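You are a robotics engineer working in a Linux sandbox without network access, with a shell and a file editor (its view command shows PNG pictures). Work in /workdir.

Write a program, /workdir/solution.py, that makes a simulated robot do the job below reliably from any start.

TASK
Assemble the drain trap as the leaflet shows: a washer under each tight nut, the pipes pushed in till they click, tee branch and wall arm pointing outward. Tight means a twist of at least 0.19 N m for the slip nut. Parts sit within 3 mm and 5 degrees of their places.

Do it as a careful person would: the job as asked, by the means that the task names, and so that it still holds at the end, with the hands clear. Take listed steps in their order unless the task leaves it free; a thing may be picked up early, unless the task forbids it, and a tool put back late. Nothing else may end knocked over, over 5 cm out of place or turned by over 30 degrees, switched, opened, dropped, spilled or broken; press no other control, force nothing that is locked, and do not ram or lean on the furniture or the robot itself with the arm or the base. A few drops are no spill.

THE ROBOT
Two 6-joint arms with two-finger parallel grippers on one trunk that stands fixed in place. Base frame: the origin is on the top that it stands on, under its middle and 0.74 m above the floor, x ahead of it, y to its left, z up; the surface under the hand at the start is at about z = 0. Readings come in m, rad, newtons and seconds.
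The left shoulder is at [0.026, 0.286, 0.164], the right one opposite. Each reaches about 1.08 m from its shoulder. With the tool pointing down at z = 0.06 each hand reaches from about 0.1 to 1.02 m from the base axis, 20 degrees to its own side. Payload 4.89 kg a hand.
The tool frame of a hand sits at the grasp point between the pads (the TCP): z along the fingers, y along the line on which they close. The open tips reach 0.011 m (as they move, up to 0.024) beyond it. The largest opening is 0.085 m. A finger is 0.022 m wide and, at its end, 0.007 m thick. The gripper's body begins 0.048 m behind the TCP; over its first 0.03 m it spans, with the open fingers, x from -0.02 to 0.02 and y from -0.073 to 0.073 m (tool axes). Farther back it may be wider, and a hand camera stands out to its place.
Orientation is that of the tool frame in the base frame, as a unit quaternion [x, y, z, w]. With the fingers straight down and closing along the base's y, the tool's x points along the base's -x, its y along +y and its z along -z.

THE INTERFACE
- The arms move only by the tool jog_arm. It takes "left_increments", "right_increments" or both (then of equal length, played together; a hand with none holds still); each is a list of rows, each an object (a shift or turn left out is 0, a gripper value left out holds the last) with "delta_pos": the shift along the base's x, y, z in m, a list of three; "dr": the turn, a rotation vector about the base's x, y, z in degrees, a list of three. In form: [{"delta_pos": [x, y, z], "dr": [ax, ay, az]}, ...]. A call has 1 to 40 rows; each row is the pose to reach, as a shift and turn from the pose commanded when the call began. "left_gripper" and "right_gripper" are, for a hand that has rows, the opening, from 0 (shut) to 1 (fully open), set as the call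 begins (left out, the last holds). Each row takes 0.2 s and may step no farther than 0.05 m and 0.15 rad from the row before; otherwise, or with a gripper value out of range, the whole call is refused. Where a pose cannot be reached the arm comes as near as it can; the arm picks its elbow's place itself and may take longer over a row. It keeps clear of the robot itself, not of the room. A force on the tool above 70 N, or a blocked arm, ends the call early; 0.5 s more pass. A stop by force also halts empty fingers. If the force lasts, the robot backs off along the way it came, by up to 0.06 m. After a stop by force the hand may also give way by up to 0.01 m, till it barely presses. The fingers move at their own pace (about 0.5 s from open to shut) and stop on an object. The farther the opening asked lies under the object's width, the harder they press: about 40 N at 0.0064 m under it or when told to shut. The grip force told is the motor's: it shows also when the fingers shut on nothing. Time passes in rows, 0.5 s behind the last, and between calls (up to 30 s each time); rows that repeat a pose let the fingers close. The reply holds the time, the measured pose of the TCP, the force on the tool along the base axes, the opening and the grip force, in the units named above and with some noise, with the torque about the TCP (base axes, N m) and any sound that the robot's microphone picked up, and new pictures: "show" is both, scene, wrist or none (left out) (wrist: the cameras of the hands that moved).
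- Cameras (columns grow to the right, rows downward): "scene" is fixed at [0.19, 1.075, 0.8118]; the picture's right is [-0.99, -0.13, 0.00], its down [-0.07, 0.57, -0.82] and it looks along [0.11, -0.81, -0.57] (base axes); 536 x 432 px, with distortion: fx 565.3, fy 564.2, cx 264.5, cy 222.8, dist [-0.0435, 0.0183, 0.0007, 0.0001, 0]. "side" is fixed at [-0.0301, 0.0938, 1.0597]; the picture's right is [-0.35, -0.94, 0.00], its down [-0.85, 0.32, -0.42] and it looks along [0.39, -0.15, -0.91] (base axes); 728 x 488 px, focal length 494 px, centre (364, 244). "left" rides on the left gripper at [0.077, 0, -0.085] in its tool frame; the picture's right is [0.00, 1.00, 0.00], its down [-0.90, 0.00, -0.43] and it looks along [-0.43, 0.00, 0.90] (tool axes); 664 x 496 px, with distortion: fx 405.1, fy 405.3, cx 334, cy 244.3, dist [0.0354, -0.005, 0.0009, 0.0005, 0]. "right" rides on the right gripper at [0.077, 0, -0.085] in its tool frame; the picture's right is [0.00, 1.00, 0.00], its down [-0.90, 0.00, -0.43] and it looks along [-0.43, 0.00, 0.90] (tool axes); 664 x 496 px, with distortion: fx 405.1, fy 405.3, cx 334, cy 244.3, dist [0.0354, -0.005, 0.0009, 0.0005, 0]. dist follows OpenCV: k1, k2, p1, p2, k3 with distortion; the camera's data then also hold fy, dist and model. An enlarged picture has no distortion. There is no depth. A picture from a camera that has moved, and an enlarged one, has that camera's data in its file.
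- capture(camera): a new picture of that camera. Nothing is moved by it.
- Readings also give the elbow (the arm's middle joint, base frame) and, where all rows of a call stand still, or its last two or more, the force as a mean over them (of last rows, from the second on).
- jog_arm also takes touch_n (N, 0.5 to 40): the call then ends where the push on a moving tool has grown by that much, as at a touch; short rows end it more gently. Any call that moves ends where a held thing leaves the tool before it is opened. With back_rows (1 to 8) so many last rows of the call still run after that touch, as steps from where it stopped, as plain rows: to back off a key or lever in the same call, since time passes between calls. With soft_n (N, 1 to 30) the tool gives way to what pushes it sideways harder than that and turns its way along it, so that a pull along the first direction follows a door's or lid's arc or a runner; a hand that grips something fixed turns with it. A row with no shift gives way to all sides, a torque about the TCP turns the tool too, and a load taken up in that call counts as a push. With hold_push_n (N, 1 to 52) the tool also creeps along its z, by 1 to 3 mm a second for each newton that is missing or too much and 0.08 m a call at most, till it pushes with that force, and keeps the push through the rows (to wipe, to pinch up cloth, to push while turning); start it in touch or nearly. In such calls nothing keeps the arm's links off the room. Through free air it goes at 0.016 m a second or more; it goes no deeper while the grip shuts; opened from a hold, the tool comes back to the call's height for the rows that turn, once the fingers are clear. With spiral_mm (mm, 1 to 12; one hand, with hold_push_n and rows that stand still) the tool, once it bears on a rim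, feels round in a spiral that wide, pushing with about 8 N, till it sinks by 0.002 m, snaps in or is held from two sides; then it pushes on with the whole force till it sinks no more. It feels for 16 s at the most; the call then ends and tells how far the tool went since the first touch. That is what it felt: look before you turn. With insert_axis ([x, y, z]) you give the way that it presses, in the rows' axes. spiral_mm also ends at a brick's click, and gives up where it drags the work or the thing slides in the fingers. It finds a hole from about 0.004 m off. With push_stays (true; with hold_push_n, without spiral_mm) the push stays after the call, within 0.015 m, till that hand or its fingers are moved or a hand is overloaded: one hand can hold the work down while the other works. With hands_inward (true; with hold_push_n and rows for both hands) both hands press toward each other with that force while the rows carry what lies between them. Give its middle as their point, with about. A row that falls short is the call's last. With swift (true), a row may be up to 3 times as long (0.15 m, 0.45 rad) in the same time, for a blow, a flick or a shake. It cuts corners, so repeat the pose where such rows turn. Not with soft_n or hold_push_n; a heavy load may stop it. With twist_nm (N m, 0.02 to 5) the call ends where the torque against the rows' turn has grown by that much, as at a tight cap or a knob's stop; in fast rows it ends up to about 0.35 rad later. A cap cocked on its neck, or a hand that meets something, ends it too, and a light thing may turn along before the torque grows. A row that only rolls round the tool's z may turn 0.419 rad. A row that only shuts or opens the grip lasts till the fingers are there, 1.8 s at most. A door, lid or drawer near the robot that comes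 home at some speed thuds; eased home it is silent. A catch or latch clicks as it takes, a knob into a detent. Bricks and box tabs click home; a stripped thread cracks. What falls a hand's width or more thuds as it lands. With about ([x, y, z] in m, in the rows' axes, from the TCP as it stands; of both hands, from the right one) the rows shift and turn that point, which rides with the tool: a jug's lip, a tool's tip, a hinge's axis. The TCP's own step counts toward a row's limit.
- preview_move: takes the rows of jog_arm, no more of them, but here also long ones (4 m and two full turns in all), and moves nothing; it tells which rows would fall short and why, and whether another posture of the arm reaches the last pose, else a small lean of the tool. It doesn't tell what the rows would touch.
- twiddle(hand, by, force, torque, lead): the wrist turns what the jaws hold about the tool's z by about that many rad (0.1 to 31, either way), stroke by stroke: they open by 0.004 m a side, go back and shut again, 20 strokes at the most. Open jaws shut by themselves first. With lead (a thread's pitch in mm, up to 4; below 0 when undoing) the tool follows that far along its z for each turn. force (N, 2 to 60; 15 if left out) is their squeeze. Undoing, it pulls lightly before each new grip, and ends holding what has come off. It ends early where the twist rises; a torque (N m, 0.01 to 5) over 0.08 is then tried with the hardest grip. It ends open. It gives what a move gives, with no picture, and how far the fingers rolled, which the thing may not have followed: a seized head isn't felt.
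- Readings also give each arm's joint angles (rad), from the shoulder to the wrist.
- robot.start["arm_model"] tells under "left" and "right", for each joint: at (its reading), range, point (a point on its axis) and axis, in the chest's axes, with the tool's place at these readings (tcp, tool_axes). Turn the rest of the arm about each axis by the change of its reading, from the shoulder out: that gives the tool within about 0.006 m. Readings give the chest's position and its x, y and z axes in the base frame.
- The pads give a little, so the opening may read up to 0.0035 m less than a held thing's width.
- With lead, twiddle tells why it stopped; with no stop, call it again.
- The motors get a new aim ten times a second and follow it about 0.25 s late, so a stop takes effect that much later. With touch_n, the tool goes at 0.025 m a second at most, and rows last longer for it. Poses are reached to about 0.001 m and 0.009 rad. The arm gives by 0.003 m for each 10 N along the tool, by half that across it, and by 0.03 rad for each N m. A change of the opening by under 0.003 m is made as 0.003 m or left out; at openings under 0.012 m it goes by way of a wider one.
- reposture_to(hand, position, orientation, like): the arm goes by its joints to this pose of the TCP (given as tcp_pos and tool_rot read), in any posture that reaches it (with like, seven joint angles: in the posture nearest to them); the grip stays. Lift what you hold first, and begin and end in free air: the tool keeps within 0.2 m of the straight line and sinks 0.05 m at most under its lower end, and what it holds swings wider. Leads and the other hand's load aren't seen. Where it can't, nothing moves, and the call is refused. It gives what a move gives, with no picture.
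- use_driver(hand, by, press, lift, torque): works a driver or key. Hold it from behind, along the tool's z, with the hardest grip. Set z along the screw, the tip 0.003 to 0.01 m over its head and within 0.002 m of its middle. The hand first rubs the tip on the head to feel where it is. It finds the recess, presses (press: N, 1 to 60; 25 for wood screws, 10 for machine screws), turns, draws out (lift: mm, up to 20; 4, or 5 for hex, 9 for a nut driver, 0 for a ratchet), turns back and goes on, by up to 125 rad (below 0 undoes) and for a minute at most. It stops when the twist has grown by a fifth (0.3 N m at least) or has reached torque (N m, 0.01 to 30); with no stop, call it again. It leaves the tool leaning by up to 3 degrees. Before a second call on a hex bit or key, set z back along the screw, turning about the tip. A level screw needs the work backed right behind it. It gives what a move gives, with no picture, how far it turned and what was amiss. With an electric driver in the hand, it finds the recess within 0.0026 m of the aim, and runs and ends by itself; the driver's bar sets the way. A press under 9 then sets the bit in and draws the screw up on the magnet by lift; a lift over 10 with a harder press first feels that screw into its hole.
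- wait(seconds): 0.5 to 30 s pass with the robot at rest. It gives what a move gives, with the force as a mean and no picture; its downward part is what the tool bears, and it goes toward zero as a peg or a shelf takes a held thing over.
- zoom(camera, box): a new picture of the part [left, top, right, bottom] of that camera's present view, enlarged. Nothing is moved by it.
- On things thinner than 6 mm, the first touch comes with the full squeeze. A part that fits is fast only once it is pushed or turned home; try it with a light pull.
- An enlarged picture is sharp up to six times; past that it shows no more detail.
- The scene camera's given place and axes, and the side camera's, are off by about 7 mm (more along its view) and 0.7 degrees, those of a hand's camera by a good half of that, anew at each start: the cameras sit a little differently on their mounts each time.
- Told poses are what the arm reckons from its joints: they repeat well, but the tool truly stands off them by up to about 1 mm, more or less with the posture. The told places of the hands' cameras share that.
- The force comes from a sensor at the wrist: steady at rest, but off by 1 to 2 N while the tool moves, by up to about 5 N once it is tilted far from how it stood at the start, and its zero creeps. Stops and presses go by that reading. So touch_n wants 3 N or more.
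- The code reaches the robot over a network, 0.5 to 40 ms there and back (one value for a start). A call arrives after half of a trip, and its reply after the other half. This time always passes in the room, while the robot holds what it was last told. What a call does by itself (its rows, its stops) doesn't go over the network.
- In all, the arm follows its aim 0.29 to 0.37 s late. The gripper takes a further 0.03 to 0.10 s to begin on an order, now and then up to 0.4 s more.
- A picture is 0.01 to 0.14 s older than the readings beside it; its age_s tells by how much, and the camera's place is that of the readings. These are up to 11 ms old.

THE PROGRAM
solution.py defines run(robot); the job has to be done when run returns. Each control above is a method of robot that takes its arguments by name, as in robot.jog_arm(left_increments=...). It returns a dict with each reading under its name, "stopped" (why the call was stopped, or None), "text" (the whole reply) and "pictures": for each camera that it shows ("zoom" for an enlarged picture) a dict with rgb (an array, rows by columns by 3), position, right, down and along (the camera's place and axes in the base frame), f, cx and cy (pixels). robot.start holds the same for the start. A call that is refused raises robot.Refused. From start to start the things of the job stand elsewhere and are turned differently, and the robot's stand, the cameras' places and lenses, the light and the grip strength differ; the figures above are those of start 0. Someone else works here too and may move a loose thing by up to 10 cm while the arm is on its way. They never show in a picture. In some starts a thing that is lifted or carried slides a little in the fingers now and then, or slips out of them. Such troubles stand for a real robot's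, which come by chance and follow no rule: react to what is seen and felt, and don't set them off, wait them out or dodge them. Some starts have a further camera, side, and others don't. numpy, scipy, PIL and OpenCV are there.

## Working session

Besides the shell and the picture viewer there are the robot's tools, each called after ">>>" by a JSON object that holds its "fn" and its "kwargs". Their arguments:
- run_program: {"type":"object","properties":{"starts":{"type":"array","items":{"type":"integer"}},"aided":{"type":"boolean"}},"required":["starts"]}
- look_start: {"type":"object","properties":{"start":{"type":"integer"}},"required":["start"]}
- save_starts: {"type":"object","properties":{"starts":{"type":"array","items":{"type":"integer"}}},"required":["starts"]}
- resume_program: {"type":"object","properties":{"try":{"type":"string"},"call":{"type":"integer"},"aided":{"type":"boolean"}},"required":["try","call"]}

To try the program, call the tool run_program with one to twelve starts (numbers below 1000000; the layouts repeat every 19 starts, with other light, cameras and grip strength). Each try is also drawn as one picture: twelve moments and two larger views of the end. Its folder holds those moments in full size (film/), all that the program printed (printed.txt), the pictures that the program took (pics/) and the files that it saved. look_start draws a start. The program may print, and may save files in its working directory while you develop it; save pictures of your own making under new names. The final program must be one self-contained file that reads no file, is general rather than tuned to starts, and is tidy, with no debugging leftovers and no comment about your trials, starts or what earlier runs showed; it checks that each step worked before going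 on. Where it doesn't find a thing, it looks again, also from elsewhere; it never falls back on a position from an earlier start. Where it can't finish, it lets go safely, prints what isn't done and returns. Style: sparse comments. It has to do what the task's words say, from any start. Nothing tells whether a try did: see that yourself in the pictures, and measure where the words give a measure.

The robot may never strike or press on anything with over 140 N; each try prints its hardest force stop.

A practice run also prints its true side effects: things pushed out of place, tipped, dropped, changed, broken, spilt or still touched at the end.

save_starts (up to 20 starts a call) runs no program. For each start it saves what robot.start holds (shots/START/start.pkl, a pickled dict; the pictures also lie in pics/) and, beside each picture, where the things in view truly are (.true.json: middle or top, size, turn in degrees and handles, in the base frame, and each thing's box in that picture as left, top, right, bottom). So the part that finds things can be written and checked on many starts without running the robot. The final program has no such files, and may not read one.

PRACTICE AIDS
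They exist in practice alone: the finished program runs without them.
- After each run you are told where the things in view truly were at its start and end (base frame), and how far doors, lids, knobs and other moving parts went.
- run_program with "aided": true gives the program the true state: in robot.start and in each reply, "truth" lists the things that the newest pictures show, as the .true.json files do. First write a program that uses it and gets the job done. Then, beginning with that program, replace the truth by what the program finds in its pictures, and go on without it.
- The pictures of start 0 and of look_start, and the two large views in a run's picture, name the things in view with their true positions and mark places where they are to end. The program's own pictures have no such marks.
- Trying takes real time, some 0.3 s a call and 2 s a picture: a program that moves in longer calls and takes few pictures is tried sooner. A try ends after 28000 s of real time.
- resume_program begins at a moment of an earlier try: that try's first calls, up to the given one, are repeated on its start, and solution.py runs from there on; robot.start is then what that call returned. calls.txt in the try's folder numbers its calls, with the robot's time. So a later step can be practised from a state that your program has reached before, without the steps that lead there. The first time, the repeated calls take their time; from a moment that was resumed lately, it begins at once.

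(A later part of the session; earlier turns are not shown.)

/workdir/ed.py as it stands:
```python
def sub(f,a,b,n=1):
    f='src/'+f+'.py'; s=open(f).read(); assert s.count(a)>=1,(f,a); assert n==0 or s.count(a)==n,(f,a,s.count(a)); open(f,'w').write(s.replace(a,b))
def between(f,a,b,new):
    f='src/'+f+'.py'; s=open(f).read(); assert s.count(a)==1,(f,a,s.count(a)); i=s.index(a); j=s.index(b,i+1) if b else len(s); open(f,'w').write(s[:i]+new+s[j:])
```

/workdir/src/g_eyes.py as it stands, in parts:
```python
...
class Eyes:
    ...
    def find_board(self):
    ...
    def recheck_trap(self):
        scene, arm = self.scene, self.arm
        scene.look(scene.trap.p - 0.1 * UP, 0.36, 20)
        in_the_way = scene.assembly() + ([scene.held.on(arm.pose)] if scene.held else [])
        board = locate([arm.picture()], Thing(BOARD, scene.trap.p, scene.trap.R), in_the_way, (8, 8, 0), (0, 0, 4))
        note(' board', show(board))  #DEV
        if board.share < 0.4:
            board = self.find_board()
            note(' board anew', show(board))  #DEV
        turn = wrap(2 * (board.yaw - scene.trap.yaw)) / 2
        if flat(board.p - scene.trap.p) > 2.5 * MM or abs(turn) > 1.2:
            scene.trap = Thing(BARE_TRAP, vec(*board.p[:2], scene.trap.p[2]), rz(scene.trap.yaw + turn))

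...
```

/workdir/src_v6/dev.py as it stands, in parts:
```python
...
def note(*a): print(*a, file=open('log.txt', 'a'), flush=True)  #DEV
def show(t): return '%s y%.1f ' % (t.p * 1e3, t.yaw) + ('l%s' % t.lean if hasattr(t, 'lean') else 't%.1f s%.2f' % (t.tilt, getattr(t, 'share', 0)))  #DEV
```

```bash
cd /workdir && cat src/i_job.py
```

```text
class Seat:
    """One of the three sockets, in the trap's frame, and the way that a branch in it is to point."""

    def __init__(self, x, z, outward):
        self.p, self.outward = vec(x, 0, z) * MM, outward


class Job:
    def __init__(self, robot):
        self.arm, self.spare = Arm(robot, 'left'), Arm(robot, 'right')
        self.scene = Scene(self.arm)
        self.eyes = Eyes(self.scene)
        self.hand = Hand(self.eyes)
        self.bound_for = None

    def make_room(self):
        """One hand does the work; the other waits high up, out of its way."""
        for arm in (self.arm, self.spare):
            arm.go(arm.aim.at(max(arm.aim.p[2], 0.315)), Pose([0.46, arm.side * 0.3, 0.32]))
        self.spare.go(Pose([0.46, -0.15, 0.32]), Pose([0.29, 0.02, 0.32]), Pose([0.25, -0.02, 0.55]),
                      Pose([0.25, -0.05, 0.78], 0, (30, -30)))

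    def look_round(self):
        self.scene.trap = self.eyes.find_board()
        self.eyes.calibrate()
        self.eyes.orient_trap()
        note('trap', show(self.scene.trap))  #DEV
        self.eyes.list_parts()

    def end_of(self, kind, seat):
        trap = self.scene.trap
        return Thing(kind.shape, trap.world(seat.p + kind.rest * UP), rz(trap.yaw + seat.outward))

    def fetch(self, kind, seat):
        """Picks up a part of this kind, unless one is in the hand; one that lies on the trap or astray goes first."""
        scene = self.scene
        self.bound_for = self.end_of(kind, seat)
        if scene.held and scene.held.kind is not kind:
            self.hand.put_down()
        if not scene.held:
            if len(scene.listed(kind)) < kind.count:
                raise Missing(kind)
            parts = [part for part in scene.loose if part.kind is kind]
            in_the_way = [part for part in parts if norm(part.p - self.bound_for.p) < 0.045]
            astray = [part for part in parts if part.shape is kind.fallen]
            self.hand.pick(kind, in_the_way or astray or parts, self.bound_for)

    def place(self, seat, yaws=None):
        """Sets the held part into its seat and lists it there; the fingers stay closed on it."""
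        scene = self.scene
        end, yaw = self.hand.set_in(seat, yaws)
        scene.fitted.append(Thing(scene.held.kind.seated, end, rz(yaw)).within(scene.trap))
        scene.held = None
        return yaw

    def inspect(self, listed):
        """Lists a fitted part as it is seen now, and returns it."""
        scene, kind, expected = self.scene, listed.kind, listed.on(self.scene.trap)
        for turn in (0, 50, -100):
            if turn or self.arm.aim.sideways or flat(self.arm.aim.p - expected.p) > 0.06:
                yaws = self.arm.aim.yaw + turn + np.array([0, -30, 30, -70, 70, -120, 120])
                scene.look(expected.middle, 0.2, 15, yaws)
            part = self.eyes.measure_loose(expected, (4, 4, 7 if kind.is_pipe else 4), (3, 3, 3 * kind.keyed))
            note(' placed', show(part), 'off', (part.p - expected.p) * 1e3)  #DEV
            if part.share > 0.4:
                listed.p, listed.R = scene.trap.local(part.p), scene.trap.R.T @ part.R
                return part
        if listed.fast:
            raise Shifted()
        scene.fitted.remove(listed)
        raise Missing(kind, expected)

    def unlist(self, listed):
        self.scene.fitted.remove(listed)
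        self.scene.loose.append(Thing(listed.kind.shape, self.scene.trap.world(listed.p)))

    def put_on(self, kind, seat, slack):
        scene = self.scene
        if not scene.part_at(seat, kind):
            self.fetch(kind, seat)
            self.place(seat)
            self.hand.let_go()
        listed = scene.part_at(seat, kind)
        end = scene.trap.world(listed.p)
        part = self.inspect(listed)
        if flat(part.p - end) > 2 * MM or part.p[2] - end[2] > slack or part.tilt > 3.5:
            self.unlist(listed)
            raise Trouble(f'the {kind.name} does not sit right')

    def fit_washer(self, seat):
        self.put_on(WASHER, seat, 1.7 * MM)

    def come_onto(self, part, pose_at, opening):
        """Goes over a fitted part and down to pose_at(part, yaw), or to the first touch."""
        scene, arm, columns = self.scene, self.arm, self.scene.columns(part.p)
        poses = [pose_at(part, yaw) for yaw in range(-130, 0, 20)]
        yaw = scene.reach([(abs(pose.yaw + 70) / 20 + scene.cost(pose, opening, columns), [scene.lifted(pose), pose])
                           for pose in poses], opening)[1][1].yaw
        part = self.eyes.measure(part, (6, 6, 4), (0, 0, 3 * part.kind.keyed))
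        note(' onto', show(arm.pose), show(part))  #DEV
        if part.share < 0.4:
            raise Shifted()
        arm.go(pose_at(part, yaw).at(arm.aim.p[2]))
        arm.move(pose_at(part, yaw), step=0.003, touch_n=5)
        return part

    def come_round(self, nut):
        return self.come_onto(nut, lambda nut, yaw: grip_round(NUT, yaw).on(Thing(None, nut.p), yaw), NUT.opening)

    def is_tight(self):
        """Tries the nut between the open fingers with a small turn in the hardest grip."""
        arm = self.arm
        zero = arm.torque[2]
        arm.grip(NUT.width - 0.012)
        for _ in range(6):
            arm.jog([Pose(arm.aim.p, arm.aim.yaw - 1.5, arm.aim.lean)] * 3)
            note('  twist %.2f' % (arm.torque[2] - zero), arm.force, arm.width)  #DEV
            if arm.torque[2] - zero > 0.28:
                return True
        return False

    def fit_nut(self, seat):
        scene, arm = self.scene, self.arm
        if not scene.part_at(seat, WASHER):
            self.fit_washer(seat)
        if not (scene.part_at(seat, NUT) and scene.part_at(seat, NUT).fast):
            self.put_on(NUT, seat, 2.5 * MM)
        listed = scene.part_at(seat, NUT)
        nut = self.come_round(listed.on(scene.trap))
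        if arm.stopped:
            raise Shifted()
        listed.fast = True
        tight = any(arm.twiddle(8.0, 3.0) and self.is_tight() for _ in range(4))
        self.hand.let_go()
        listed.p = vec(*scene.trap.local(nut.p)[:2], seat.p[2] + NUT_TIGHT)
        nut = self.inspect(listed)
        rise = listed.p[2] - seat.p[2] - NUT_TIGHT
        if tight and rise < 2.2 * MM:
            return
        if rise > 3.5 * MM:
            self.come_round(nut)
            arm.twiddle(-8.0, -3.0)
            self.unlist(listed)
            self.hand.let_go()
        raise Trouble('the slip nut does not tighten')

    def push(self):
        """Pushes down, a little harder each time, until a click, or until the fingers slide."""
        arm = self.arm
        clicks, zero, loaded_at = arm.clicks, min(arm.force[2], 0), None
        for _ in range(30):
            arm.shift(-1.5 * MM * UP, step=0.001)
            note('  push', arm.pose.p * 1e3, arm.force)  #DEV
            if loaded_at is None and arm.force[2] - zero > 8:
                loaded_at = arm.pose.p[2]
            sliding = loaded_at is not None and loaded_at - arm.pose.p[2] > 0.007
            if arm.clicks > clicks or arm.stopped or arm.force[2] - zero > 38 or sliding:
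                break
        arm.move(arm.pose, step=0.004)
        return arm.clicks > clicks

    def press(self, part):
        """Presses a pipe home with the fingertips on its top."""
        kind = part.kind
        opening, along, top = (0.0, 0.006, 0.014) if kind is WALL_ARM else (kind.width - 0.014, 0.0, 0.0)

        def pose_at(part, yaw):
            return Pose(part.world([along, 0, top]) + (tip_reach(opening) - 0.002) * UP, yaw)

        self.come_onto(part, pose_at, opening)
        clicked = self.push()
        self.arm.go(self.arm.aim.moved(0.03 * UP), step=0.01)
        self.arm.grip(kind.opening)
        return clicked

    def turn_pipe(self, listed, goal):
        """Takes a pipe that stands in its socket from the top, and turns it the way that it is to point."""
        scene, hand, kind, part = self.scene, self.hand, listed.kind, listed.on(self.scene.trap)
        ways = hand.ways_to_take(Thing(kind.seated, part.p, rz(part.yaw)), goal, np.inf)
        part = hand.close_on([way for way in ways if way[3].on_top], kind)
        held, scene.held = scene.held, None
        for _ in range(3 * kind.keyed):
            self.arm.move(holding(held, Thing(None, part.p, goal.R), self.arm.aim.yaw), turn=0.04, twist_nm=0.5)
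            seen = self.eyes.measure(held.on(self.arm.pose), (2, 2, 1), (0, 0, 3))
            note(' turned', show(seen), 'goal %.1f' % goal.yaw)  #DEV
            if seen.share > 0.45:
                held = Thing(held.shape, part.p, seen.R).within(self.arm.pose)
            listed.R = scene.trap.R.T @ held.on(self.arm.pose).R
            if abs(wrap(listed.on(scene.trap).yaw - goal.yaw)) < 1.5:
                break

    def fit_pipe(self, kind, seat):
        scene, hand, ready = self.scene, self.hand, False
        if kind.keyed and not scene.held:
            self.eyes.recheck_trap()
        goal = self.end_of(kind, seat)
        if not scene.part_at(seat, kind):
            self.fetch(kind, seat)
            offs = [(off, 2 * abs(off)) for off in (0, 8, -8)]
            offs += [(off, 17 + abs(off) / 8) for off in range(-120, 121, 15)]
            yaws = [(goal.yaw + off, cost / (1 + 4 * hand.grip.sideways)) for off, cost in offs]
            yaw = self.place(seat, yaws if kind.keyed else None)
            ready = not hand.grip.sideways and (not kind.keyed or yaw == goal.yaw)
            if not ready:
                hand.let_go()
        listed = scene.part_at(seat, kind)
        if not listed.fast:
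            if not ready:
                self.inspect(listed)
                self.turn_pipe(listed, goal)
            listed.fast = self.push()
            hand.let_go()
        part = self.inspect(listed)
        if not listed.fast and kind.keyed and abs(wrap(part.yaw - goal.yaw)) > 3.5:
            raise Trouble(f'the {kind.name} has turned in its socket')
        if not listed.fast or part.p[2] - goal.p[2] > 2.5 * MM:
            listed.fast |= self.press(part)
            part = self.inspect(listed)
        if part.p[2] - goal.p[2] > (2.5 if listed.fast else 0.8) * MM:
            raise Trouble(f'the {kind.name} does not click home')
        if kind.keyed and abs(wrap(part.yaw - goal.yaw)) > 5:
            print(f'Not done: the {kind.name} is fast in its socket but does not point straight outward.')

    def clear_overhang(self, seat):
        """Moves any part that the wall arm would hide from the hand to a place that another part has left."""
        scene, hand = self.scene, self.hand

        def awkwardness(part):
            with scene.supposing(self.end_of(WALL_ARM, seat)):
                return min([way[0] for way in hand.ways_to_take(part)], default=np.inf)

        def first_hidden():
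            return next((part for part in scene.loose if part.kind is not WALL_ARM and awkwardness(part) > 8), None)

        self.bound_for = None
        while part := scene.held or first_hidden():
            kind = part.kind
            note('hidden', kind.name)  #DEV
            homes = hand.vacant([TEE, TAILPIECE] if kind.is_pipe else [WASHER, NUT])
            costs = [awkwardness(Thing(kind.shape, vec(*home.p[:2], TRAY_FLOOR + kind.length))) for home in homes]
            if not scene.held:
                if min(costs, default=np.inf) > 8:
                    return
                hand.pick(kind, [part])
            hand.put_down(homes[int(np.argmin(costs))] if homes else None)

    def get_clear(self):
        """Lifts the hand over everything, with its fingers open unless they hold a part."""
        scene, arm = self.scene, self.arm
        arm.resume()
        if not self.hand.has_part() and (scene.held or scene.lifted(arm.aim).p[2] > arm.aim.p[2] + MM):
            self.hand.let_go()
        scene.climb()

    def recover(self, trouble, again):
        """Gets the hand clear and finds out how things stand now."""
        scene = self.scene
        if scene.held and not self.hand.has_part():
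            trouble = Missing(scene.held.kind)
        self.get_clear()
        if scene.held and (again or isinstance(trouble, Missing)):
            self.hand.put_down()
        if isinstance(trouble, Missing):
            self.arm.grip(FULL_OPEN)
            bound_for = self.bound_for if self.bound_for and self.bound_for.kind is trouble.kind else None
            self.eyes.search(trouble.kind, trouble.hint or bound_for)
        if isinstance(trouble, Shifted):
            self.eyes.recheck_trap()

    def attempt(self, step, *arguments):
        troubles = []
        while len(troubles) < 12:
            try:
                if troubles:
                    self.recover(troubles[-1], [str(trouble) for trouble in troubles[-2:-1]] == [str(troubles[-1])])
                return step(*arguments)
            except Trouble as trouble:
                note('TROUBLE t%.0f' % self.arm.reply['clock'], trouble)  #DEV
                troubles.append(trouble)
        raise troubles[-1]

    def withdraw(self):
        """Sets down what is still in the hand, and lifts the hand clear."""
        scene, arm = self.scene, self.arm
        arm.resume()
        if self.hand.has_part():
            try:
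                self.hand.put_down()
            except Trouble:
                arm.move(arm.aim.at(0.02), step=0.004, touch_n=4)
                self.hand.let_go()
        self.get_clear()
        scene.reach([(abs(yaw - arm.aim.yaw), [Pose([0.3, 0.2, 0.31], yaw)]) for yaw in range(-180, 91, 30)])


def run(robot):
    job = Job(robot)
    a, b, top = Seat(-46, 0, 180), Seat(46, 0, 0), Seat(-46, 86, 0)
    steps = [('parking the other arm', job.make_room), ('finding the trap', job.look_round),
             ('washer on A', job.fit_washer, a), ('nut on A', job.fit_nut, a),
             ('washer on B', job.fit_washer, b), ('nut on B', job.fit_nut, b),
             ('tee', job.fit_pipe, TEE, a),
             ('room for the wall arm', job.clear_overhang, b), ('wall arm', job.fit_pipe, WALL_ARM, b),
             ('washer on the tee', job.fit_washer, top), ('nut on the tee', job.fit_nut, top),
             ('tailpiece', job.fit_pipe, TAILPIECE, top)]
    t0 = time.time()  #DEV
    try:
        while steps:
            note('== %s t%.0f real %.0f' % (steps[0][0], job.arm.reply['clock'], time.time() - t0))  #DEV
            job.attempt(*steps[0][1:])
            steps.pop(0)
    except Exception as trouble:
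        print(f'Stopped: {trouble}. Not done: ' + ', '.join(step[0] for step in steps) + '.')
        import traceback; note(traceback.format_exc())  #DEV
    try:
        job.withdraw()
    except Exception as trouble:
        print(f'The hand is not back at its resting place: {trouble}.')
        import traceback; note(traceback.format_exc())  #DEV
    note('END', len(steps), 't%.0f real %.0f' % (job.arm.reply['clock'], time.time() - t0))  #DEV
```

```bash
cd /workdir && cat x8.py; N=200 W=170 bash log.sh 042_start14 | tail -80; cat log.sh
```

```text
_fetch, _twiddle, _set_in = Job.fetch, Arm.twiddle, Hand.set_in
SEEN = {}
def _f(self, kind, seat):
    key = (kind.name, tuple(seat.p))
    first = key not in SEEN; SEEN[key] = 1
    _fetch(self, kind, seat)
    rng = np.random.default_rng(int(self.arm.lens['rgb'].sum()) + len(SEEN))
    if first and len(SEEN) in (1, 4, 5):
        t = self.scene.trap; d = rng.uniform(0.02, 0.07) * heading(rng.uniform(0, 360)); a = rng.uniform(-12, 12)
        self.scene.trap = Thing(BARE_TRAP, t.p + d, rz(t.yaw + a)); note('FAULT trap', show(t), d * 1e3, a)
def _t(self, by, lead):
    SEEN.setdefault('n', [0]) if False else None
    if by > 0 and _t.n < 4:
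        _t.n += 1; note('FAULT twiddle'); return False
    return _twiddle(self, by, lead)
_t.n = 0
def _s(self, seat, yaws=None):
    if self.scene.held.kind is WALL_ARM:
        note('FAULT give up'); raise RuntimeError('injected')
    return _set_in(self, seat, yaws)
Job.fetch, Arm.twiddle, Hand.set_in = _f, _t, _s
#### runs/042_start14_start*
# log.sh run [pattern]
for d in runs/$1_start*; do echo "#### $d"; cat $(find $d -name log.txt) $d/printed.txt | grep -E "${2:-TROUBLE|SLIP|TRUTH|  ! |examined|spiral|hidden|END|Stopped|Error|laid}" | cut -c1-${W:-150} | head -${N:-45}; donefind: ‘runs/042_start14_start*’: No such file or directory
cat: 'runs/042_start14_start*/printed.txt': No such file or directory
```

```bash
cd /workdir && ls runs | tail -12; N=200 W=170 bash log.sh 042 'FAULT|board|TROUBLE|trap' | head -150; grep -n "def guess_board" -A45 src/e_find.py; grep -n "^def locate" -A40 src/c_fit.py
```

```text
036_start9
037_start9
038_start2
038_start5
038_start6
038_start9
039_start2
040_start9
041_start9
042_start14
042_start3
042_start8
#### runs/042_start14
== finding the trap t3 real 4
 board found [190.3  -3.5 118. ] y81.2 t0.0 s0.52
trap [194.   -8.6 117.9] y-98.8 t0.0 s0.00
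FAULT trap [194.   -8.6 117.9] y-98.8 t0.0 s0.00 [-23.9 -45.2   0. ] -10.444790881151526
TROUBLE t128 the trap is not where it was
 board [176.9 -56.  117.9] y-107.7 t0.0 s0.04
 board found [193.6  -9.2 118. ] y81.1 t0.0 s0.89
 board anew [193.6  -9.2 118. ] y81.1 t0.0 s0.89
FAULT twiddle
FAULT twiddle
FAULT twiddle
FAULT twiddle
TROUBLE t213 the slip nut does not tighten
FAULT trap [193.6  -9.2 117.9] y-98.9 t0.0 s0.00 [-17.2 -36.2   0. ] 2.183978365409505
TROUBLE t367 the trap is not where it was
 board [185.7 -52.7 117.9] y-97.7 t0.0 s0.59
TROUBLE t374 the trap is not where it was
 board [186.3 -50.1 117.9] y-97.7 t0.0 s0.46
TROUBLE t415 the trap is not where it was
 board [186.8 -45.  117.9] y-97.7 t0.0 s0.44
TROUBLE t455 the trap is not where it was
 board [187.7 -39.8 117.9] y-97.7 t0.0 s0.48
TROUBLE t496 the trap is not where it was
 board [187.6 -39.3 117.9] y-97.7 t0.0 s0.49
TROUBLE t536 the trap is not where it was
 board [187.4 -41.2 117.9] y-97.7 t0.0 s0.57
TROUBLE t576 the trap is not where it was
 board [187.5 -40.4 117.9] y-97.7 t0.0 s0.54
TROUBLE t616 the trap is not where it was
 board [187.4 -40.6 117.9] y-97.6 t0.0 s0.54
TROUBLE t657 the trap is not where it was
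 board [187.5 -40.4 117.9] y-97.7 t0.0 s0.53
TROUBLE t697 the trap is not where it was
 board [187.6 -39.  117.9] y-97.7 t0.0 s0.52
TROUBLE t737 the trap is not where it was
 board [187.5 -40.1 117.9] y-97.7 t0.0 s0.53
TROUBLE t778 the trap is not where it was
<run_path>.Shifted: the trap is not where it was
Stopped: the trap is not where it was. Not done: nut on B, tee, room for the wall arm, wall arm, washer on the tee, nut on the tee, tailpiece.
#### runs/042_start3
== finding the trap t2 real 4
 board found [270.4 -33.4 118. ] y167.0 t0.0 s0.60
trap [264.6 -29.2 118.8] y-13.1 t0.0 s0.00
FAULT trap [264.6 -29.2 118.8] y-13.1 t0.0 s0.00 [ 62.2 -31.4   0. ] 2.0031290383403544
TROUBLE t132 the trap is not where it was
 board [332.  -59.7 118.8] y-13.1 t0.0 s0.08
 board found [264.1 -29.5 118. ] y166.9 t0.0 s0.82
 board anew [264.1 -29.5 118. ] y166.9 t0.0 s0.82
FAULT twiddle
FAULT twiddle
FAULT twiddle
FAULT twiddle
TROUBLE t216 the slip nut does not tighten
FAULT trap [264.1 -29.5 118.8] y-13.1 t0.0 s0.00 [-4.6 34.9  0. ] -10.344981484883613
TROUBLE t370 the trap is not where it was
 board [264.   -3.3 118.8] y-21.0 t0.0 s0.07
 board found [262.4 -26.9 118. ] y165.7 t0.0 s0.67
 board anew [262.4 -26.9 118. ] y165.7 t0.0 s0.67
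 board [262.8 -26.6 118.8] y-14.1 t0.0 s0.89
FAULT trap [262.4 -26.9 118.8] y-14.3 t0.0 s0.00 [41.9 25.3  0. ] 11.921206602188995
TROUBLE t493 the trap is not where it was
 board [296.2   1.3 118.8] y0.0 t0.0 s0.09
 board found [262.5 -26.7 118. ] y165.9 t0.0 s0.69
 board anew [262.5 -26.7 118. ] y165.9 t0.0 s0.69
 board [263.  -26.5 118.8] y-14.1 t0.0 s0.81
FAULT give up
    note('FAULT give up'); raise RuntimeError('injected')
#### runs/042_start8
== finding the trap t3 real 4
 board found [220.2 -29.7 118. ] y40.5 t0.0 s0.89
trap [217.8 -31.1 118.2] y-139.6 t0.0 s0.00
FAULT trap [217.8 -31.1 118.2] y-139.6 t0.0 s0.00 [-32.7 -40.7   0. ] -4.1394061854022475
TROUBLE t128 the trap is not where it was
 board [182.2 -61.3 118.2] y-139.6 t0.0 s0.33
 board found [217.9 -31.4 118. ] y40.4 t0.0 s0.81
 board anew [217.9 -31.4 118. ] y40.4 t0.0 s0.81
FAULT twiddle
FAULT twiddle
FAULT twiddle
FAULT twiddle
TROUBLE t216 the slip nut does not tighten
FAULT trap [217.9 -31.4 118.2] y-139.6 t0.0 s0.00 [61.6 26.2  0. ] 1.4288830570385027
TROUBLE t375 the trap is not where it was
 board [280.7   5.8 118.2] y-139.1 t0.0 s0.06
 board found [217.3 -29.7 118. ] y41.2 t0.0 s0.67
 board anew [217.3 -29.7 118. ] y41.2 t0.0 s0.67
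 board [217.  -28.9 118.2] y-139.3 t0.0 s0.84
FAULT trap [217.3 -29.7 118.2] y-138.8 t0.0 s0.00 [ 22.6 -49.7   0. ] -1.8690208275636309
TROUBLE t502 the trap is not where it was
 board [241.9 -69.9 118.2] y-140.2 t0.0 s0.32
 board found [216.5 -29.1 118. ] y40.7 t0.0 s0.57
 board anew [216.5 -29.1 118. ] y40.7 t0.0 s0.57
 board [216.5 -29.1 118.2] y-139.4 t0.0 s0.74
FAULT give up
    note('FAULT give up'); raise RuntimeError('injected')
70:def guess_board(pic):
71-    plan = Plan(pic, BOARD_TOP, 3 * MM)
72-    wood = np.clip((plan.image - tint(pic)) @ WARMER / 0.3, 0, 1) * plan.seen
73-    score, yaw = plan.oblongs(wood, 0.19, 0.15, 0.015)
74-    return [Thing(BOARD, vec(*p[:2], TRAP_TOP), rz(yaw[at])) for _, p, at in plan.peaks(score, 0.3, 2, 0.1)]
75-
76-
77-def guess_parts(pic, kind):
78-    z = TRAY_FLOOR + kind.length
79-    if kind is WALL_ARM:
80-        plan = Plan(pic, z, 2 * MM)
81-        score, yaw = plan.oblongs(plan.image @ vec(1, 1, 0), 0.12, 0.038, 0.01, least=True)
82-        return [(p - 0.06 * heading(a), a) for _, p, at in plan.peaks(score, 0.1, 2, 0.04)
83-                for a in (yaw[at], yaw[at] + 180)]
84-    plan = Plan(pic, z)
85-    if kind is WASHER:
86-        r = np.hypot(*plan.offsets(0.032))
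87-        ring, beside = np.abs(r - 0.021) < 0.0025, np.abs(np.abs(r - 0.021) - 0.008) < 0.002
88-        found = plan.peaks(plan.mean_over(plan.image[..., 1], ring / ring.sum() - beside / beside.sum()), 0.12, 5, 0.03)
89-    else:
90-        radii = {NUT: (0.02, 0.0278), TEE: (0.0195, 0.025), TAILPIECE: (0.017, 0.0225)}[kind]
91-        found = plan.peaks(plan.rings(radii), 0.33, 6, 0.02)
92-    return [(p, 0.0) for _, p, _ in found]
93-
94-
95-def best_heading(pic, thing):
96-    def score(yaw):
97-        return Sight(pic, Thing(thing.shape, thing.p, rz(yaw))).scores(np.zeros((1, 3)), 1.5 * MM)[0]
98-    return max(np.arange(0, 360, 6.0), key=score)
99-
100-
101-def rough_parts(pic, kind):
102-    """Things in the picture that may be parts of this kind."""
103-    for p, yaw in guess_parts(pic, kind):
104-        part = Thing(kind.shape, p, rz(yaw))
105-        if kind is WALL_ARM:
106-            part = locate([pic], part, span=(30, 6, 0), turn=(0, 0, 4), axes=part.R)
107-        part = locate([pic], part, span=(5, 5, 3), turn=(0, 0, 4 * (kind is WALL_ARM)))
108-        if kind is TEE and part.share > 0.25:
109-            part = locate([pic], Thing(kind.shape, part.p, rz(best_heading(pic, part))), span=(2, 2, 2), turn=(0, 0, 6))
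110-        if part.share > 0.28:
111-            yield part
112-
113-
114-def novelties(pic, before, kind, known):
115-    """Places where something of this kind's colour shows that is neither in an earlier picture nor a known thing."""
293:def locate(pics, thing, others=(), span=(6, 6, 0), turn=(0, 0, 0), axes=np.eye(3)):
294-    """The thing as found within span (mm) and turn (degrees) of the guess, with the share of its edges seen."""
295-    span = np.array(span, float) * MM
296-    spread = np.concatenate([np.maximum(span, 0.02 * MM), np.radians(np.maximum(turn, 0.01))])
297-    start = thing
298-    for reach in (span, np.minimum(span, span.max() / 6)):
299-        step = max(reach.max() / 9, 0.25 * MM)
300-        shifts = lattice(reach, (step, step, max(2 * step, reach[2] / 2.01))) @ axes.T
301-        best = sum(Sight(pic, start, others).scores(shifts, 0.6 * step) for pic in pics).argmax()
302-        start = Thing(thing.shape, start.p + shifts[best], thing.R)
303-
304-    def placed(x):
305-        return thing.changed(((x * spread).reshape(2, 3) @ axes.T).ravel())
306-
307-    first = np.concatenate([(start.p - thing.p) @ axes, np.zeros(3)]) / spread
308-    wide = (4.0, 2.0) if max(turn) > 2 and thing.shape.size > 0.032 else ()
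309-    fit = Fit(lambda x: [(pic, placed(x), others) for pic in pics], 6, wide + (1.2, 0.8, 0.5, 0.4, 0.4), first)
310-    found = placed(fit.x)
311-    found.share, found.in_view, found.pics = fit.share, fit.in_view, pics
312-    return found
313-
314-
315-def sweep(pic, guess, reach):
316-    """The poses, out of all that a part may have that rests about there, whose outlines fit the picture best."""
317-    shape, middle = guess.shape, guess.middle
318-    F, far, cell = frame_of(pic.p - middle), norm(pic.p - middle), shape.size / 32
319-    k = int(reach / cell)
320-    places = middle + np.moveaxis(np.mgrid[-k - 40:k + 41, -k - 40:k + 41], 0, -1) * cell @ F[:, :2].T
321-    image = sample(cv2.GaussianBlur(channels(pic), (0, 0), 0.4 * cell * pic.scale(middle)), pic.project(places))
322-    across = grain(image) * pic.shows(places)
323-    maps = np.array([gaussian_filter((across * np.exp(-2j * np.pi * d / 16)).real, 1.0) for d in range(16)], np.float32)
324-    windows = sliding_window_view(maps, (2 * k + 1, 2 * k + 1), (1, 2))
325-    spins, found = np.array([rz(spin) for spin in range(0, 360, 6)]), []
326-    for tilt in range(0, 181, 15):
327-        for roll in np.linspace(0, 360, int(24 * np.sin(np.radians(tilt))) * shape.kind.keyed + 1, endpoint=False):
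328-            thing = Thing(shape, -shape.middle).turned(ry(tilt) @ rz(roll))
329-            points, tangents, _ = thing.edges(far * UP)
330-            use = np.flatnonzero(~thing.hides(far * UP, points))[::2]
331-            nearer = (guess.bottom - middle[2] - np.min(F[2] @ spins @ points.T, 1)) / F[2, 2]
332-            points, tangents = (np.moveaxis(spins @ v[use].T, 1, 0) for v in (points, tangents))
333-            cells = points[:2] * far / (far - points[2] - nearer[:, None]) / cell
```

```bash
cd /workdir && python3 - <<'E'
from ed import *
sub('g_eyes',"""        if board.share < 0.4:
            board = self.find_board()
            note(' board anew', show(board))  #DEV
""","""        if board.share < 0.7:
            try:
                board = self.find_board()
                note(' board anew', show(board))  #DEV
            except Trouble:
                if board.share < 0.4:
                    raise
""")
E
bash build.sh x8.py && python3 -c "import solution" && sed -n '/def recheck_trap/,/def measure(/p' src/g_eyes.py
```

```text
    def recheck_trap(self):
        scene, arm = self.scene, self.arm
        scene.look(scene.trap.p - 0.1 * UP, 0.36, 20)
        in_the_way = scene.assembly() + ([scene.held.on(arm.pose)] if scene.held else [])
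        board = locate([arm.picture()], Thing(BOARD, scene.trap.p, scene.trap.R), in_the_way, (8, 8, 0), (0, 0, 4))
        note(' board', show(board))  #DEV
        if board.share < 0.7:
            try:
                board = self.find_board()
                note(' board anew', show(board))  #DEV
            except Trouble:
                if board.share < 0.4:
                    raise
        turn = wrap(2 * (board.yaw - scene.trap.yaw)) / 2
        if flat(board.p - scene.trap.p) > 2.5 * MM or abs(turn) > 1.2:
            scene.trap = Thing(BARE_TRAP, vec(*board.p[:2], scene.trap.p[2]), rz(scene.trap.yaw + turn))

    def measure(self, thing, span, turn=(0, 0, 0), axes=np.eye(3), others=()):
```

>>> {"fn": "run_program", "kwargs": {"starts": [14], "aided": true}}

```text
start 14: the program ran to its end; ended at 385 s after 292 calls; force stops 0; side effects: none; picture: runs/043_start14/film.png
truly, at the start (base frame, m): clamped trap bend middle [0.194, -0.008, 0.059], turned -99.0 degrees; slip washer middle [0.236, 0.328, 0.009], turned -90.0 degrees; slip washer middle [0.236, 0.256, 0.009], turned -90.0 degrees; slip washer middle [0.236, 0.184, 0.009], turned -90.0 degrees; slip nut middle [0.244, -0.248, 0.014], turned -99.0 degrees; slip nut middle [0.231, -0.326, 0.014], turned -99.0 degrees; baffle tee middle [0.329, 0.289, 0.059], turned -90.0 degrees; wall arm middle [0.326, -0.329, 0.059], turned -99.0 degrees; slip nut middle [0.219, -0.404, 0.014], turned -99.0 degrees; tailpiece middle [0.329, 0.186, 0.047], turned -90.0 degrees; drain trap leaflet middle [0.515, -0.3, 0.133], turned -90.0 degrees; blue work t-shirt middle [0.527, 0.099, 0.04], its own corners (two of the hem, then the upper outer ends) [[0.41, 0.109, 0.002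], [0.538, 0.117, 0.002], [0.426, -0.005, 0.002], [0.454, 0.169, 0.001]], the middle of its top edge [0.661, 0.075, 0.005], 13% lying open; slip washer tray middle [0.284, 0.256, 0.015], turned -90.0 degrees; folded work t-shirt middle [0.529, -0.671, 0.037], turned -89.0 degrees; slip nut tray middle [0.275, -0.333, 0.038], turned -99.0 degrees; folded work t-shirt middle [0.546, -0.666, 0.017], turned -91.0 degrees
truly, at the end (base frame, m): clamped trap bend middle [0.194, -0.157, 0.065], turned 36.0 degrees; slip washer middle [0.236, 0.328, 0.009], turned -90.0 degrees; slip washer middle [0.236, 0.256, 0.009], turned -90.0 degrees; slip washer middle [0.154, -0.18, 0.125], turned 100.0 degrees; slip nut middle [0.154, -0.18, 0.128], turned -99.0 degrees; slip nut middle [0.274, -0.182, 0.042], turned -122.0 degrees; baffle tee middle [0.328, 0.293, 0.059], turned -84.0 degrees; wall arm middle [0.351, -0.346, 0.059], turned -105.0 degrees; slip nut middle [0.24, -0.415, 0.014], turned -102.0 degrees; tailpiece middle [0.33, 0.187, 0.047], turned -90.0 degrees; slip washer tray middle [0.284, 0.256, 0.015], turned -90.0 degrees; blue work t-shirt middle [0.527, 0.099, 0.04], its own corners (two of the hem, then the upper outer ends) [[0.41, 0.109, 0.002], [0.538, 0.117, 0.002], [0.426, -0.005, 0.002], [0.454, 0.169, 0.001]], the middle of its top edge [0.661, 0.075, 0.005], 13% lying open; grinding chamber leaflet middle [0.629, -0.115, 0.813], turned -90.0 degrees
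Stopped: the place is out of reach. Not done: nut on A, washer on B, nut on B, tee, room for the wall arm, wall arm, washer on the tee, nut on the tee, tailpiece.
```

```bash
cd /workdir && N=300 W=190 bash log.sh 043 '.' | sed -n '30,200p'
```

```text
     ? slip nut [237.7 175.4  24.2] y-0.0 t0.0 s0.33 [240.1 174.3  22.1] y0.0 t0.0 s0.34
     ? tailpiece [ 255.3 -200.8   91.6] y0.0 t0.0 s0.57 [ 255.1 -201.    91.7] y0.0 t0.0 s0.86
     ? tailpiece [249.6 149.   87.6] y0.0 t0.0 s0.33 [250.  150.5  87.6] y0.0 t0.0 s0.33
     ? washer [ 229.  -329.5   12.1] y0.0 t0.0 s0.28 [ 229.2 -329.3   12.1] y0.0 t0.0 s0.23
     ? slip nut [ 243.7 -249.    22.5] y-0.0 t0.0 s0.63 [ 243.4 -249.2   22.3] y0.0 t0.0 s0.93
     ? slip nut [ 230.8 -327.1   23.7] y0.0 t0.0 s0.50 [ 230.6 -327.6   22.9] y0.0 t0.0 s0.90
     ? slip nut [ 218.3 -404.9   24.4] y0.0 t0.0 s0.55 [ 217.8 -405.8   23.3] y-0.0 t0.0 s0.92
     ? wall arm [ 316.5 -388.7   96.2] y81.0 t0.0 s0.55 [ 316.3 -388.9   95.2] y80.8 t0.0 s0.49
     ? wall arm [ 335.2 -272.8   95.6] y-99.3 t0.0 s0.97 [ 335.2 -273.1   95. ] y-99.3 t0.0 s0.97
     ? wall arm [ 316.5 -388.7   96.3] y81.0 t0.0 s0.54 [ 316.1 -389.9   95.2] y80.8 t0.0 s0.47
     ? tailpiece [ 255.5 -249.3   90.5] y-0.0 t0.0 s0.58 [ 255.7 -249.9   91.3] y-0.0 t0.0 s0.98
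     ? tailpiece [ 245.6 -313.1   92.6] y-0.0 t0.0 s0.47 [ 245.3 -313.6   91.7] y-0.0 t0.0 s0.89
     ? tailpiece [ 234.7 -378.1   90. ] y0.0 t0.0 s0.52 [ 234.7 -377.6   91.2] y0.0 t0.0 s0.88
     ? wall arm [ 506.2 -417.5   94.9] y142.0 t0.0 s0.34 [ 506.  -417.4   94.6] y141.9 t0.0 s0.25
     ? tailpiece [ 238.9 -253.8   92.3] y-0.0 t0.0 s0.50 [ 239.3 -253.5   91.5] y-0.0 t0.0 s1.00
     ? tailpiece [ 218.1 -381.    91.7] y-0.0 t0.0 s0.59 [ 218.3 -381.1   91.2] y-0.0 t0.0 s0.97
     ? tailpiece [ 228.5 -317.4   91.9] y-0.0 t0.0 s0.49 [ 228.8 -317.3   91.5] y-0.0 t0.0 s1.00
     ? slip nut [354.3 227.8  23. ] y0.0 t0.0 s0.65 [355.2 228.7  21.5] y0.0 t0.0 s0.63
     ? slip nut [235.9 242.   23.4] y-0.0 t0.0 s0.44 [236.  242.2  23.5] y-0.0 t0.0 s0.38
     ? slip nut [235.4 175.7  17.5] y0.0 t0.0 s0.34 [236.  175.7  17.1] y0.0 t0.0 s0.24
     ? wall arm [425.2 271.2  93.8] y-138.9 t0.0 s0.34 [425.4 271.1  93.7] y-139.1 t0.0 s0.18
     ? tailpiece [ 238.9 -205.1   90.6] y0.0 t0.0 s0.57 [ 238.9 -204.7   90.8] y0.0 t0.0 s0.90
     ? washer [333.1 181.   13.5] y-0.0 t0.0 s0.38 [334.3 182.   13.6] y-0.0 t0.0 s0.18
     ? slip nut [353.5 171.4  23.8] y0.0 t0.0 s0.62 [354.8 171.2  20.8] y0.0 t0.0 s0.72
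     ? slip nut [234.4 251.5  21. ] y0.0 t0.0 s0.31 [234.8 253.4  20.7] y0.0 t0.0 s0.29
     ? slip nut [360.4 280.2  26.2] y-0.0 t0.0 s0.32 [357.3 278.5  25. ] y-0.0 t0.0 s0.22
     ? slip nut [335.2 183.6  21.9] y0.0 t0.0 s0.33 [332.6 182.9  20.6] y0.0 t0.0 s0.48
     ? tailpiece [234.1 310.   86.9] y0.0 t0.0 s0.30 [233.8 310.4  86.6] y0.0 t0.0 s0.31
     ? tailpiece [334.1 274.3  91.5] y-0.0 t0.0 s0.44 [333.2 275.6  91.5] y-0.0 t0.0 s0.26
     ? tailpiece [313.  192.7  89.9] y-0.0 t0.0 s0.36 [311.1 194.3  89.7] y-0.0 t0.0 s0.50
   wall arm [ 335.2 -273.1   95. ] y-99.3 t0.0 s0.97 0.97
   washer [236.  254.3  13.9] y-0.0 t0.0 s0.93 0.92
   washer [236.1 182.3  13.8] y-0.0 t0.0 s0.94 0.88
   tailpiece [329.1 184.6  89.7] y-0.0 t0.0 s0.97 0.79
   washer [235.8 326.3  13.7] y0.0 t0.0 s0.95 0.82
   tee [328.9 274.7 114.3] y90.1 t0.0 s0.90 0.79
   slip nut [ 243.4 -249.2   22.3] y0.0 t0.0 s0.93 0.65
   slip nut [ 217.8 -405.8   23.3] y-0.0 t0.0 s0.92 0.56
   slip nut [ 230.6 -327.6   22.9] y0.0 t0.0 s0.90 0.50
== washer on A t95 real 90
take washer [235.5 182.6 151.4] y-60.0 l[0.1 0.2] part [236.4 182.7  13.9] y-0.0 t0.0 s0.97
take washer [236.3 182.4  30.4] y-60.0 l[0.1 0.2] part [235.9 182.8  14. ] y-0.0 t0.0 s0.99
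 closed [236.3 182.4  30.4] y-59.9 l[0.1 0.2] 44.0 [-0.4 -0.6  0.5] 39.9
FAULT trap [194.2  -8.8 118.5] y-98.8 t0.0 s0.00 [ 63.6 -11.5   0. ] -6.538990329299661
 seat [299.4 -26.9 165.6] y-59.9 l[0.1 0.1] [262.7  26.  118.6] y-0.0 t0.0 s0.09 change [-7.2  1.9  0. ]
TROUBLE t126 the trap is not where it was
 board [260.7 -25.5 118.5] y-108.3 t0.0 s0.06
 board found [194.  -9. 118.] y81.2 t0.0 s0.89
 board anew [194.  -9. 118.] y81.2 t0.0 s0.89
 seat [230.6 -13.9 165.3] y-59.7 l[0.1 0.1] [201.   37.  118.7] y-0.0 t0.0 s0.89 change [-0.1  0.6  0.2]
 held [230.3 -14.4 149.2] y0.2 t1.4 s0.77 change [-0.9 -0.5 -0.4]
 held [201.1  37.2 141.1] y0.1 t0.3 s0.70 change [ 0.5 -0.2  0.2]
  gap [-0.1 -0.3 -0.5] [-0.6 -0.4  1.3] True
  gap [-0.1 -0.3 -0.5] [-0.6 -0.4  1.3] True
  gap [-0.1 -0.3 -0.5] [-0.6 -0.4  1.3] True
 placed [200.8  37.  124.7] y0.0 t0.4 s0.88 off [-0.1 -0.  -0.2]
== nut on A t147 real 116
take slip nut [ 243.5 -249.   159.2] y-60.3 l[0.  0.3] part [ 244.  -249.    23.7] y-0.0 t0.0 s0.94
take slip nut [ 244.1 -249.2   29.5] y-59.7 l[-0.  -0.3] part [ 243.6 -248.8   24.4] y0.0 t0.0 s0.88
 closed [ 244.1 -249.3   29.8] y-59.7 l[-0.  -0.3] 56.0 [ 0.2 -0.4  0.9] 39.6
 seat [230.3 -14.2 172.1] y-59.7 l[-0.  -0.3] [200.6  37.2 118.7] y-0.0 t0.0 s0.83 change [-0.5  0.7  0.1]
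 held [229.5 -14.  167.2] y0.0 t0.6 s0.82 change [-0.1 -0.6 -0.5]
 held [200.3  37.5 158.6] y0.0 t0.2 s0.90 change [ 0.3 -0.4  0.4]
  gap [0.3 0.1 0.1] [ 0.3 -0.2  0.4] True
 placed [201.2  36.9 133.5] y0.0 t0.3 s0.87 off [ 0.6 -0.3 -0.2]
 onto [201.4  37.4 171.8] y-70.0 l[-0.2 -0. ] [201.   36.9 133.4] y0.0 t0.3 s0.89
FAULT twiddle
FAULT twiddle
FAULT twiddle
FAULT twiddle
 placed [201.1  36.9 133.3] y0.0 t0.5 s0.85 off [ 0.1 -0.   5.7]
 onto [201.1  37.5 172. ] y-70.0 l[ 0.4 -0. ] [201.1  36.9 133.2] y0.0 t0.5 s0.86
 twiddle [201.8  36.9 140. ] y-61.2 l[ 0.1 -0.1] -0.017 2
TROUBLE t212 the slip nut does not tighten
take slip nut [201.6  37.  170.9] y-60.3 l[ 0.1 -0.1] part [200.9  37.5 133.5] y0.0 t0.0 s0.88
take slip nut [200.6  37.1 139.4] y-60.3 l[ 0.1 -0.1] part [200.8  37.6 133.8] y0.0 t0.0 s0.84
 closed [201.6  37.4 140.1] y-59.7 l[ 0.1 -0.3] 56.0 [2.  1.4 1.6] 39.8
TROUBLE t225 the arm fell short of its goal
 seat [230.6 -14.1 172.6] y-59.7 l[ 0.5 -0.1] [208.7  33.4 118.6] y0.0 t0.0 s0.06 change [ 7.6 -3.   0. ]
TROUBLE t231 the trap is not where it was
 board [195.4 -11.1 118.5] y-99.0 t0.0 s0.09
 board found [217.5 -70.6 118. ] y177.2 t0.0 s0.28
 board found [217.   28.8 118. ] y80.0 t0.0 s0.29
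 board found [217.7 156.4 118. ] y176.3 t0.0 s0.30
 board found [217.7 256.7 118. ] y79.2 t0.0 s0.29
 board found [ 205.9 -199.4  118. ] y102.2 t0.0 s0.32
 board anew [ 205.9 -199.4  118. ] y102.2 t0.0 s0.32
TROUBLE t255 the arm fell short of its goal
 seat [ 227.2 -205.6  174.2] y-59.9 l[-0.1 -0.9] [ 200.5 -159.9  118.6] y-0.0 t0.0 s0.04 change [ 4.3 -5.5  0. ]
TROUBLE t260 the trap is not where it was
  ! t264 None | stopped in row 5 (left hand): the held thing left the tool; the commanded pose is now the measured one [ 216.5 -203.8  249.2] y-59.2 l[13.7  6.4]
TROUBLE t264 the arm was stopped on its way
  glance slip nut 1 [ 196.2 -154.4  133.5] y102.2 t0.0 s0.00 -> [ 234.3 -127.6   97.6] y6.2 t8.8 s0.48
  examined slip nut [ 228.  -126.3  108. ] y6.0 t5.2 s0.36
  glance slip nut 1 [242.1 -11.2  28. ] y0.0 t0.0 s0.00 -> [237.8 -48.3  31.4] y126.7 t77.8 s0.21
  glance slip nut 1 [ 191.9 -295.2   28. ] y0.0 t0.0 s0.00 -> [ 194.3 -252.9   16.6] y171.1 t73.3 s0.40
  glance slip nut 1 [ 179.3 -365.6   28. ] y0.0 t0.0 s0.00 -> [ 187.  -345.5   20.5] y-110.4 t85.9 s0.38
  glance slip nut 1 [ 307.5 -197.2   28. ] y0.0 t0.0 s0.00 -> [ 286.4 -192.4   56.7] y101.6 t79.4 s0.54
  glance slip nut 1 [ 256.3 -339.9   23. ] y0.0 t0.0 s0.47 -> [ 255.8 -340.2   22.9] y-136.9 t0.6 s0.89
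  examined slip nut [ 256.1 -339.7   24.8] y0.0 t0.9 s0.74
take slip nut [ 256.1 -339.4  151.7] y-30.2 l[ 0.8 -0.5] part [ 256.8 -339.3   23.8] y0.0 t0.5 s0.83
take slip nut [ 257.  -339.7   29.7] y-30.3 l[0.4 0.6] part [ 256.4 -339.2   24.4] y0.0 t0.2 s0.72
 closed [ 257.  -339.7   29.9] y-30.3 l[0.5 0.6] 56.0 [-0.3 -0.4  1. ] 40.4
 seat [ 233.4 -199.6  172.6] y-50.1 l[0.6 0.4] [ 198.3 -158.9  118.5] y0.0 t0.0 s0.16 change [ 2.1 -4.5 -0. ]
TROUBLE t332 the trap is not where it was
 board [ 200.8 -195.6  118.5] y-76.3 t0.0 s0.06
 board found [ 199.9 -164.8  118. ] y36.1 t0.0 s0.54
 board anew [ 199.9 -164.8  118. ] y36.1 t0.0 s0.54
 seat [ 274.6 -183.6  172.6] y-50.2 l[0.6 0.2] [ 235.  -130.   118.6] y-0.0 t0.0 s0.14 change [-2.1  7.6  0. ]
TROUBLE t345 the trap is not where it was
TROUBLE t346 the place is out of reach
 seat [ 275.  -182.4  172.2] y-50.2 l[0.6 0.2] [ 235.1 -130.1  118.5] y0.0 t0.0 s0.14 change [-2.   7.6 -0. ]
TROUBLE t349 the trap is not where it was
 board [ 197.4 -159.8  118.5] y-143.8 t0.0 s0.46
 board found [ 200.  -164.9  118. ] y36.2 t0.0 s0.53
 board anew [ 200.  -164.9  118. ] y36.2 t0.0 s0.53
 seat [ 274.  -182.4  172.8] y-50.4 l[0.6 0.1] [ 236.2 -130.5  118.5] y0.0 t0.0 s0.14 change [-0.8  7.1 -0. ]
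TROUBLE t361 the trap is not where it was
TROUBLE t363 the place is out of reach
Traceback (most recent call last):
  File "solution.py", line 2095, in run
    job.attempt(*steps[0][1:])
    ~~~~~~~~~~~^^^^^^^^^^^^^^^
  File "solution.py", line 2065, in attempt
    raise troubles[-1]
  File "solution.py", line 2060, in attempt
    self.recover(troubles[-1], [str(trouble) for trouble in troubles[-2:-1]] == [str(troubles[-1])])
    ~~~~~~~~~~~~^^^^^^^^^^^^^^^^^^^^^^^^^^^^^^^^^^^^^^^^^^^^^^^^^^^^^^^^^^^^^^^^^^^^^^^^^^^^^^^^^^^^
  File "solution.py", line 2047, in recover
    self.hand.put_down()
    ~~~~~~~~~~~~~~~~~~^^
  File "solution.py", line 1775, in put_down
    yaw = self.bring(end, [(home.yaw, 0)] * int(kind.keyed), 0.0)
  File "solution.py", line 1691, in bring
    return scene.reach(options)[2]
           ~~~~~~~~~~~^^^^^^^^^
  File "solution.py", line 1154, in reach
    raise Trouble('the place is out of reach')
<run_path>.Trouble: the place is out of reach
END 9 t385 real 289
Stopped: the place is out of reach. Not done: nut on A, washer on B, nut on B, tee, room for the wall arm, wall arm, washer on the tee, nut on the tee, tailpiece.
```

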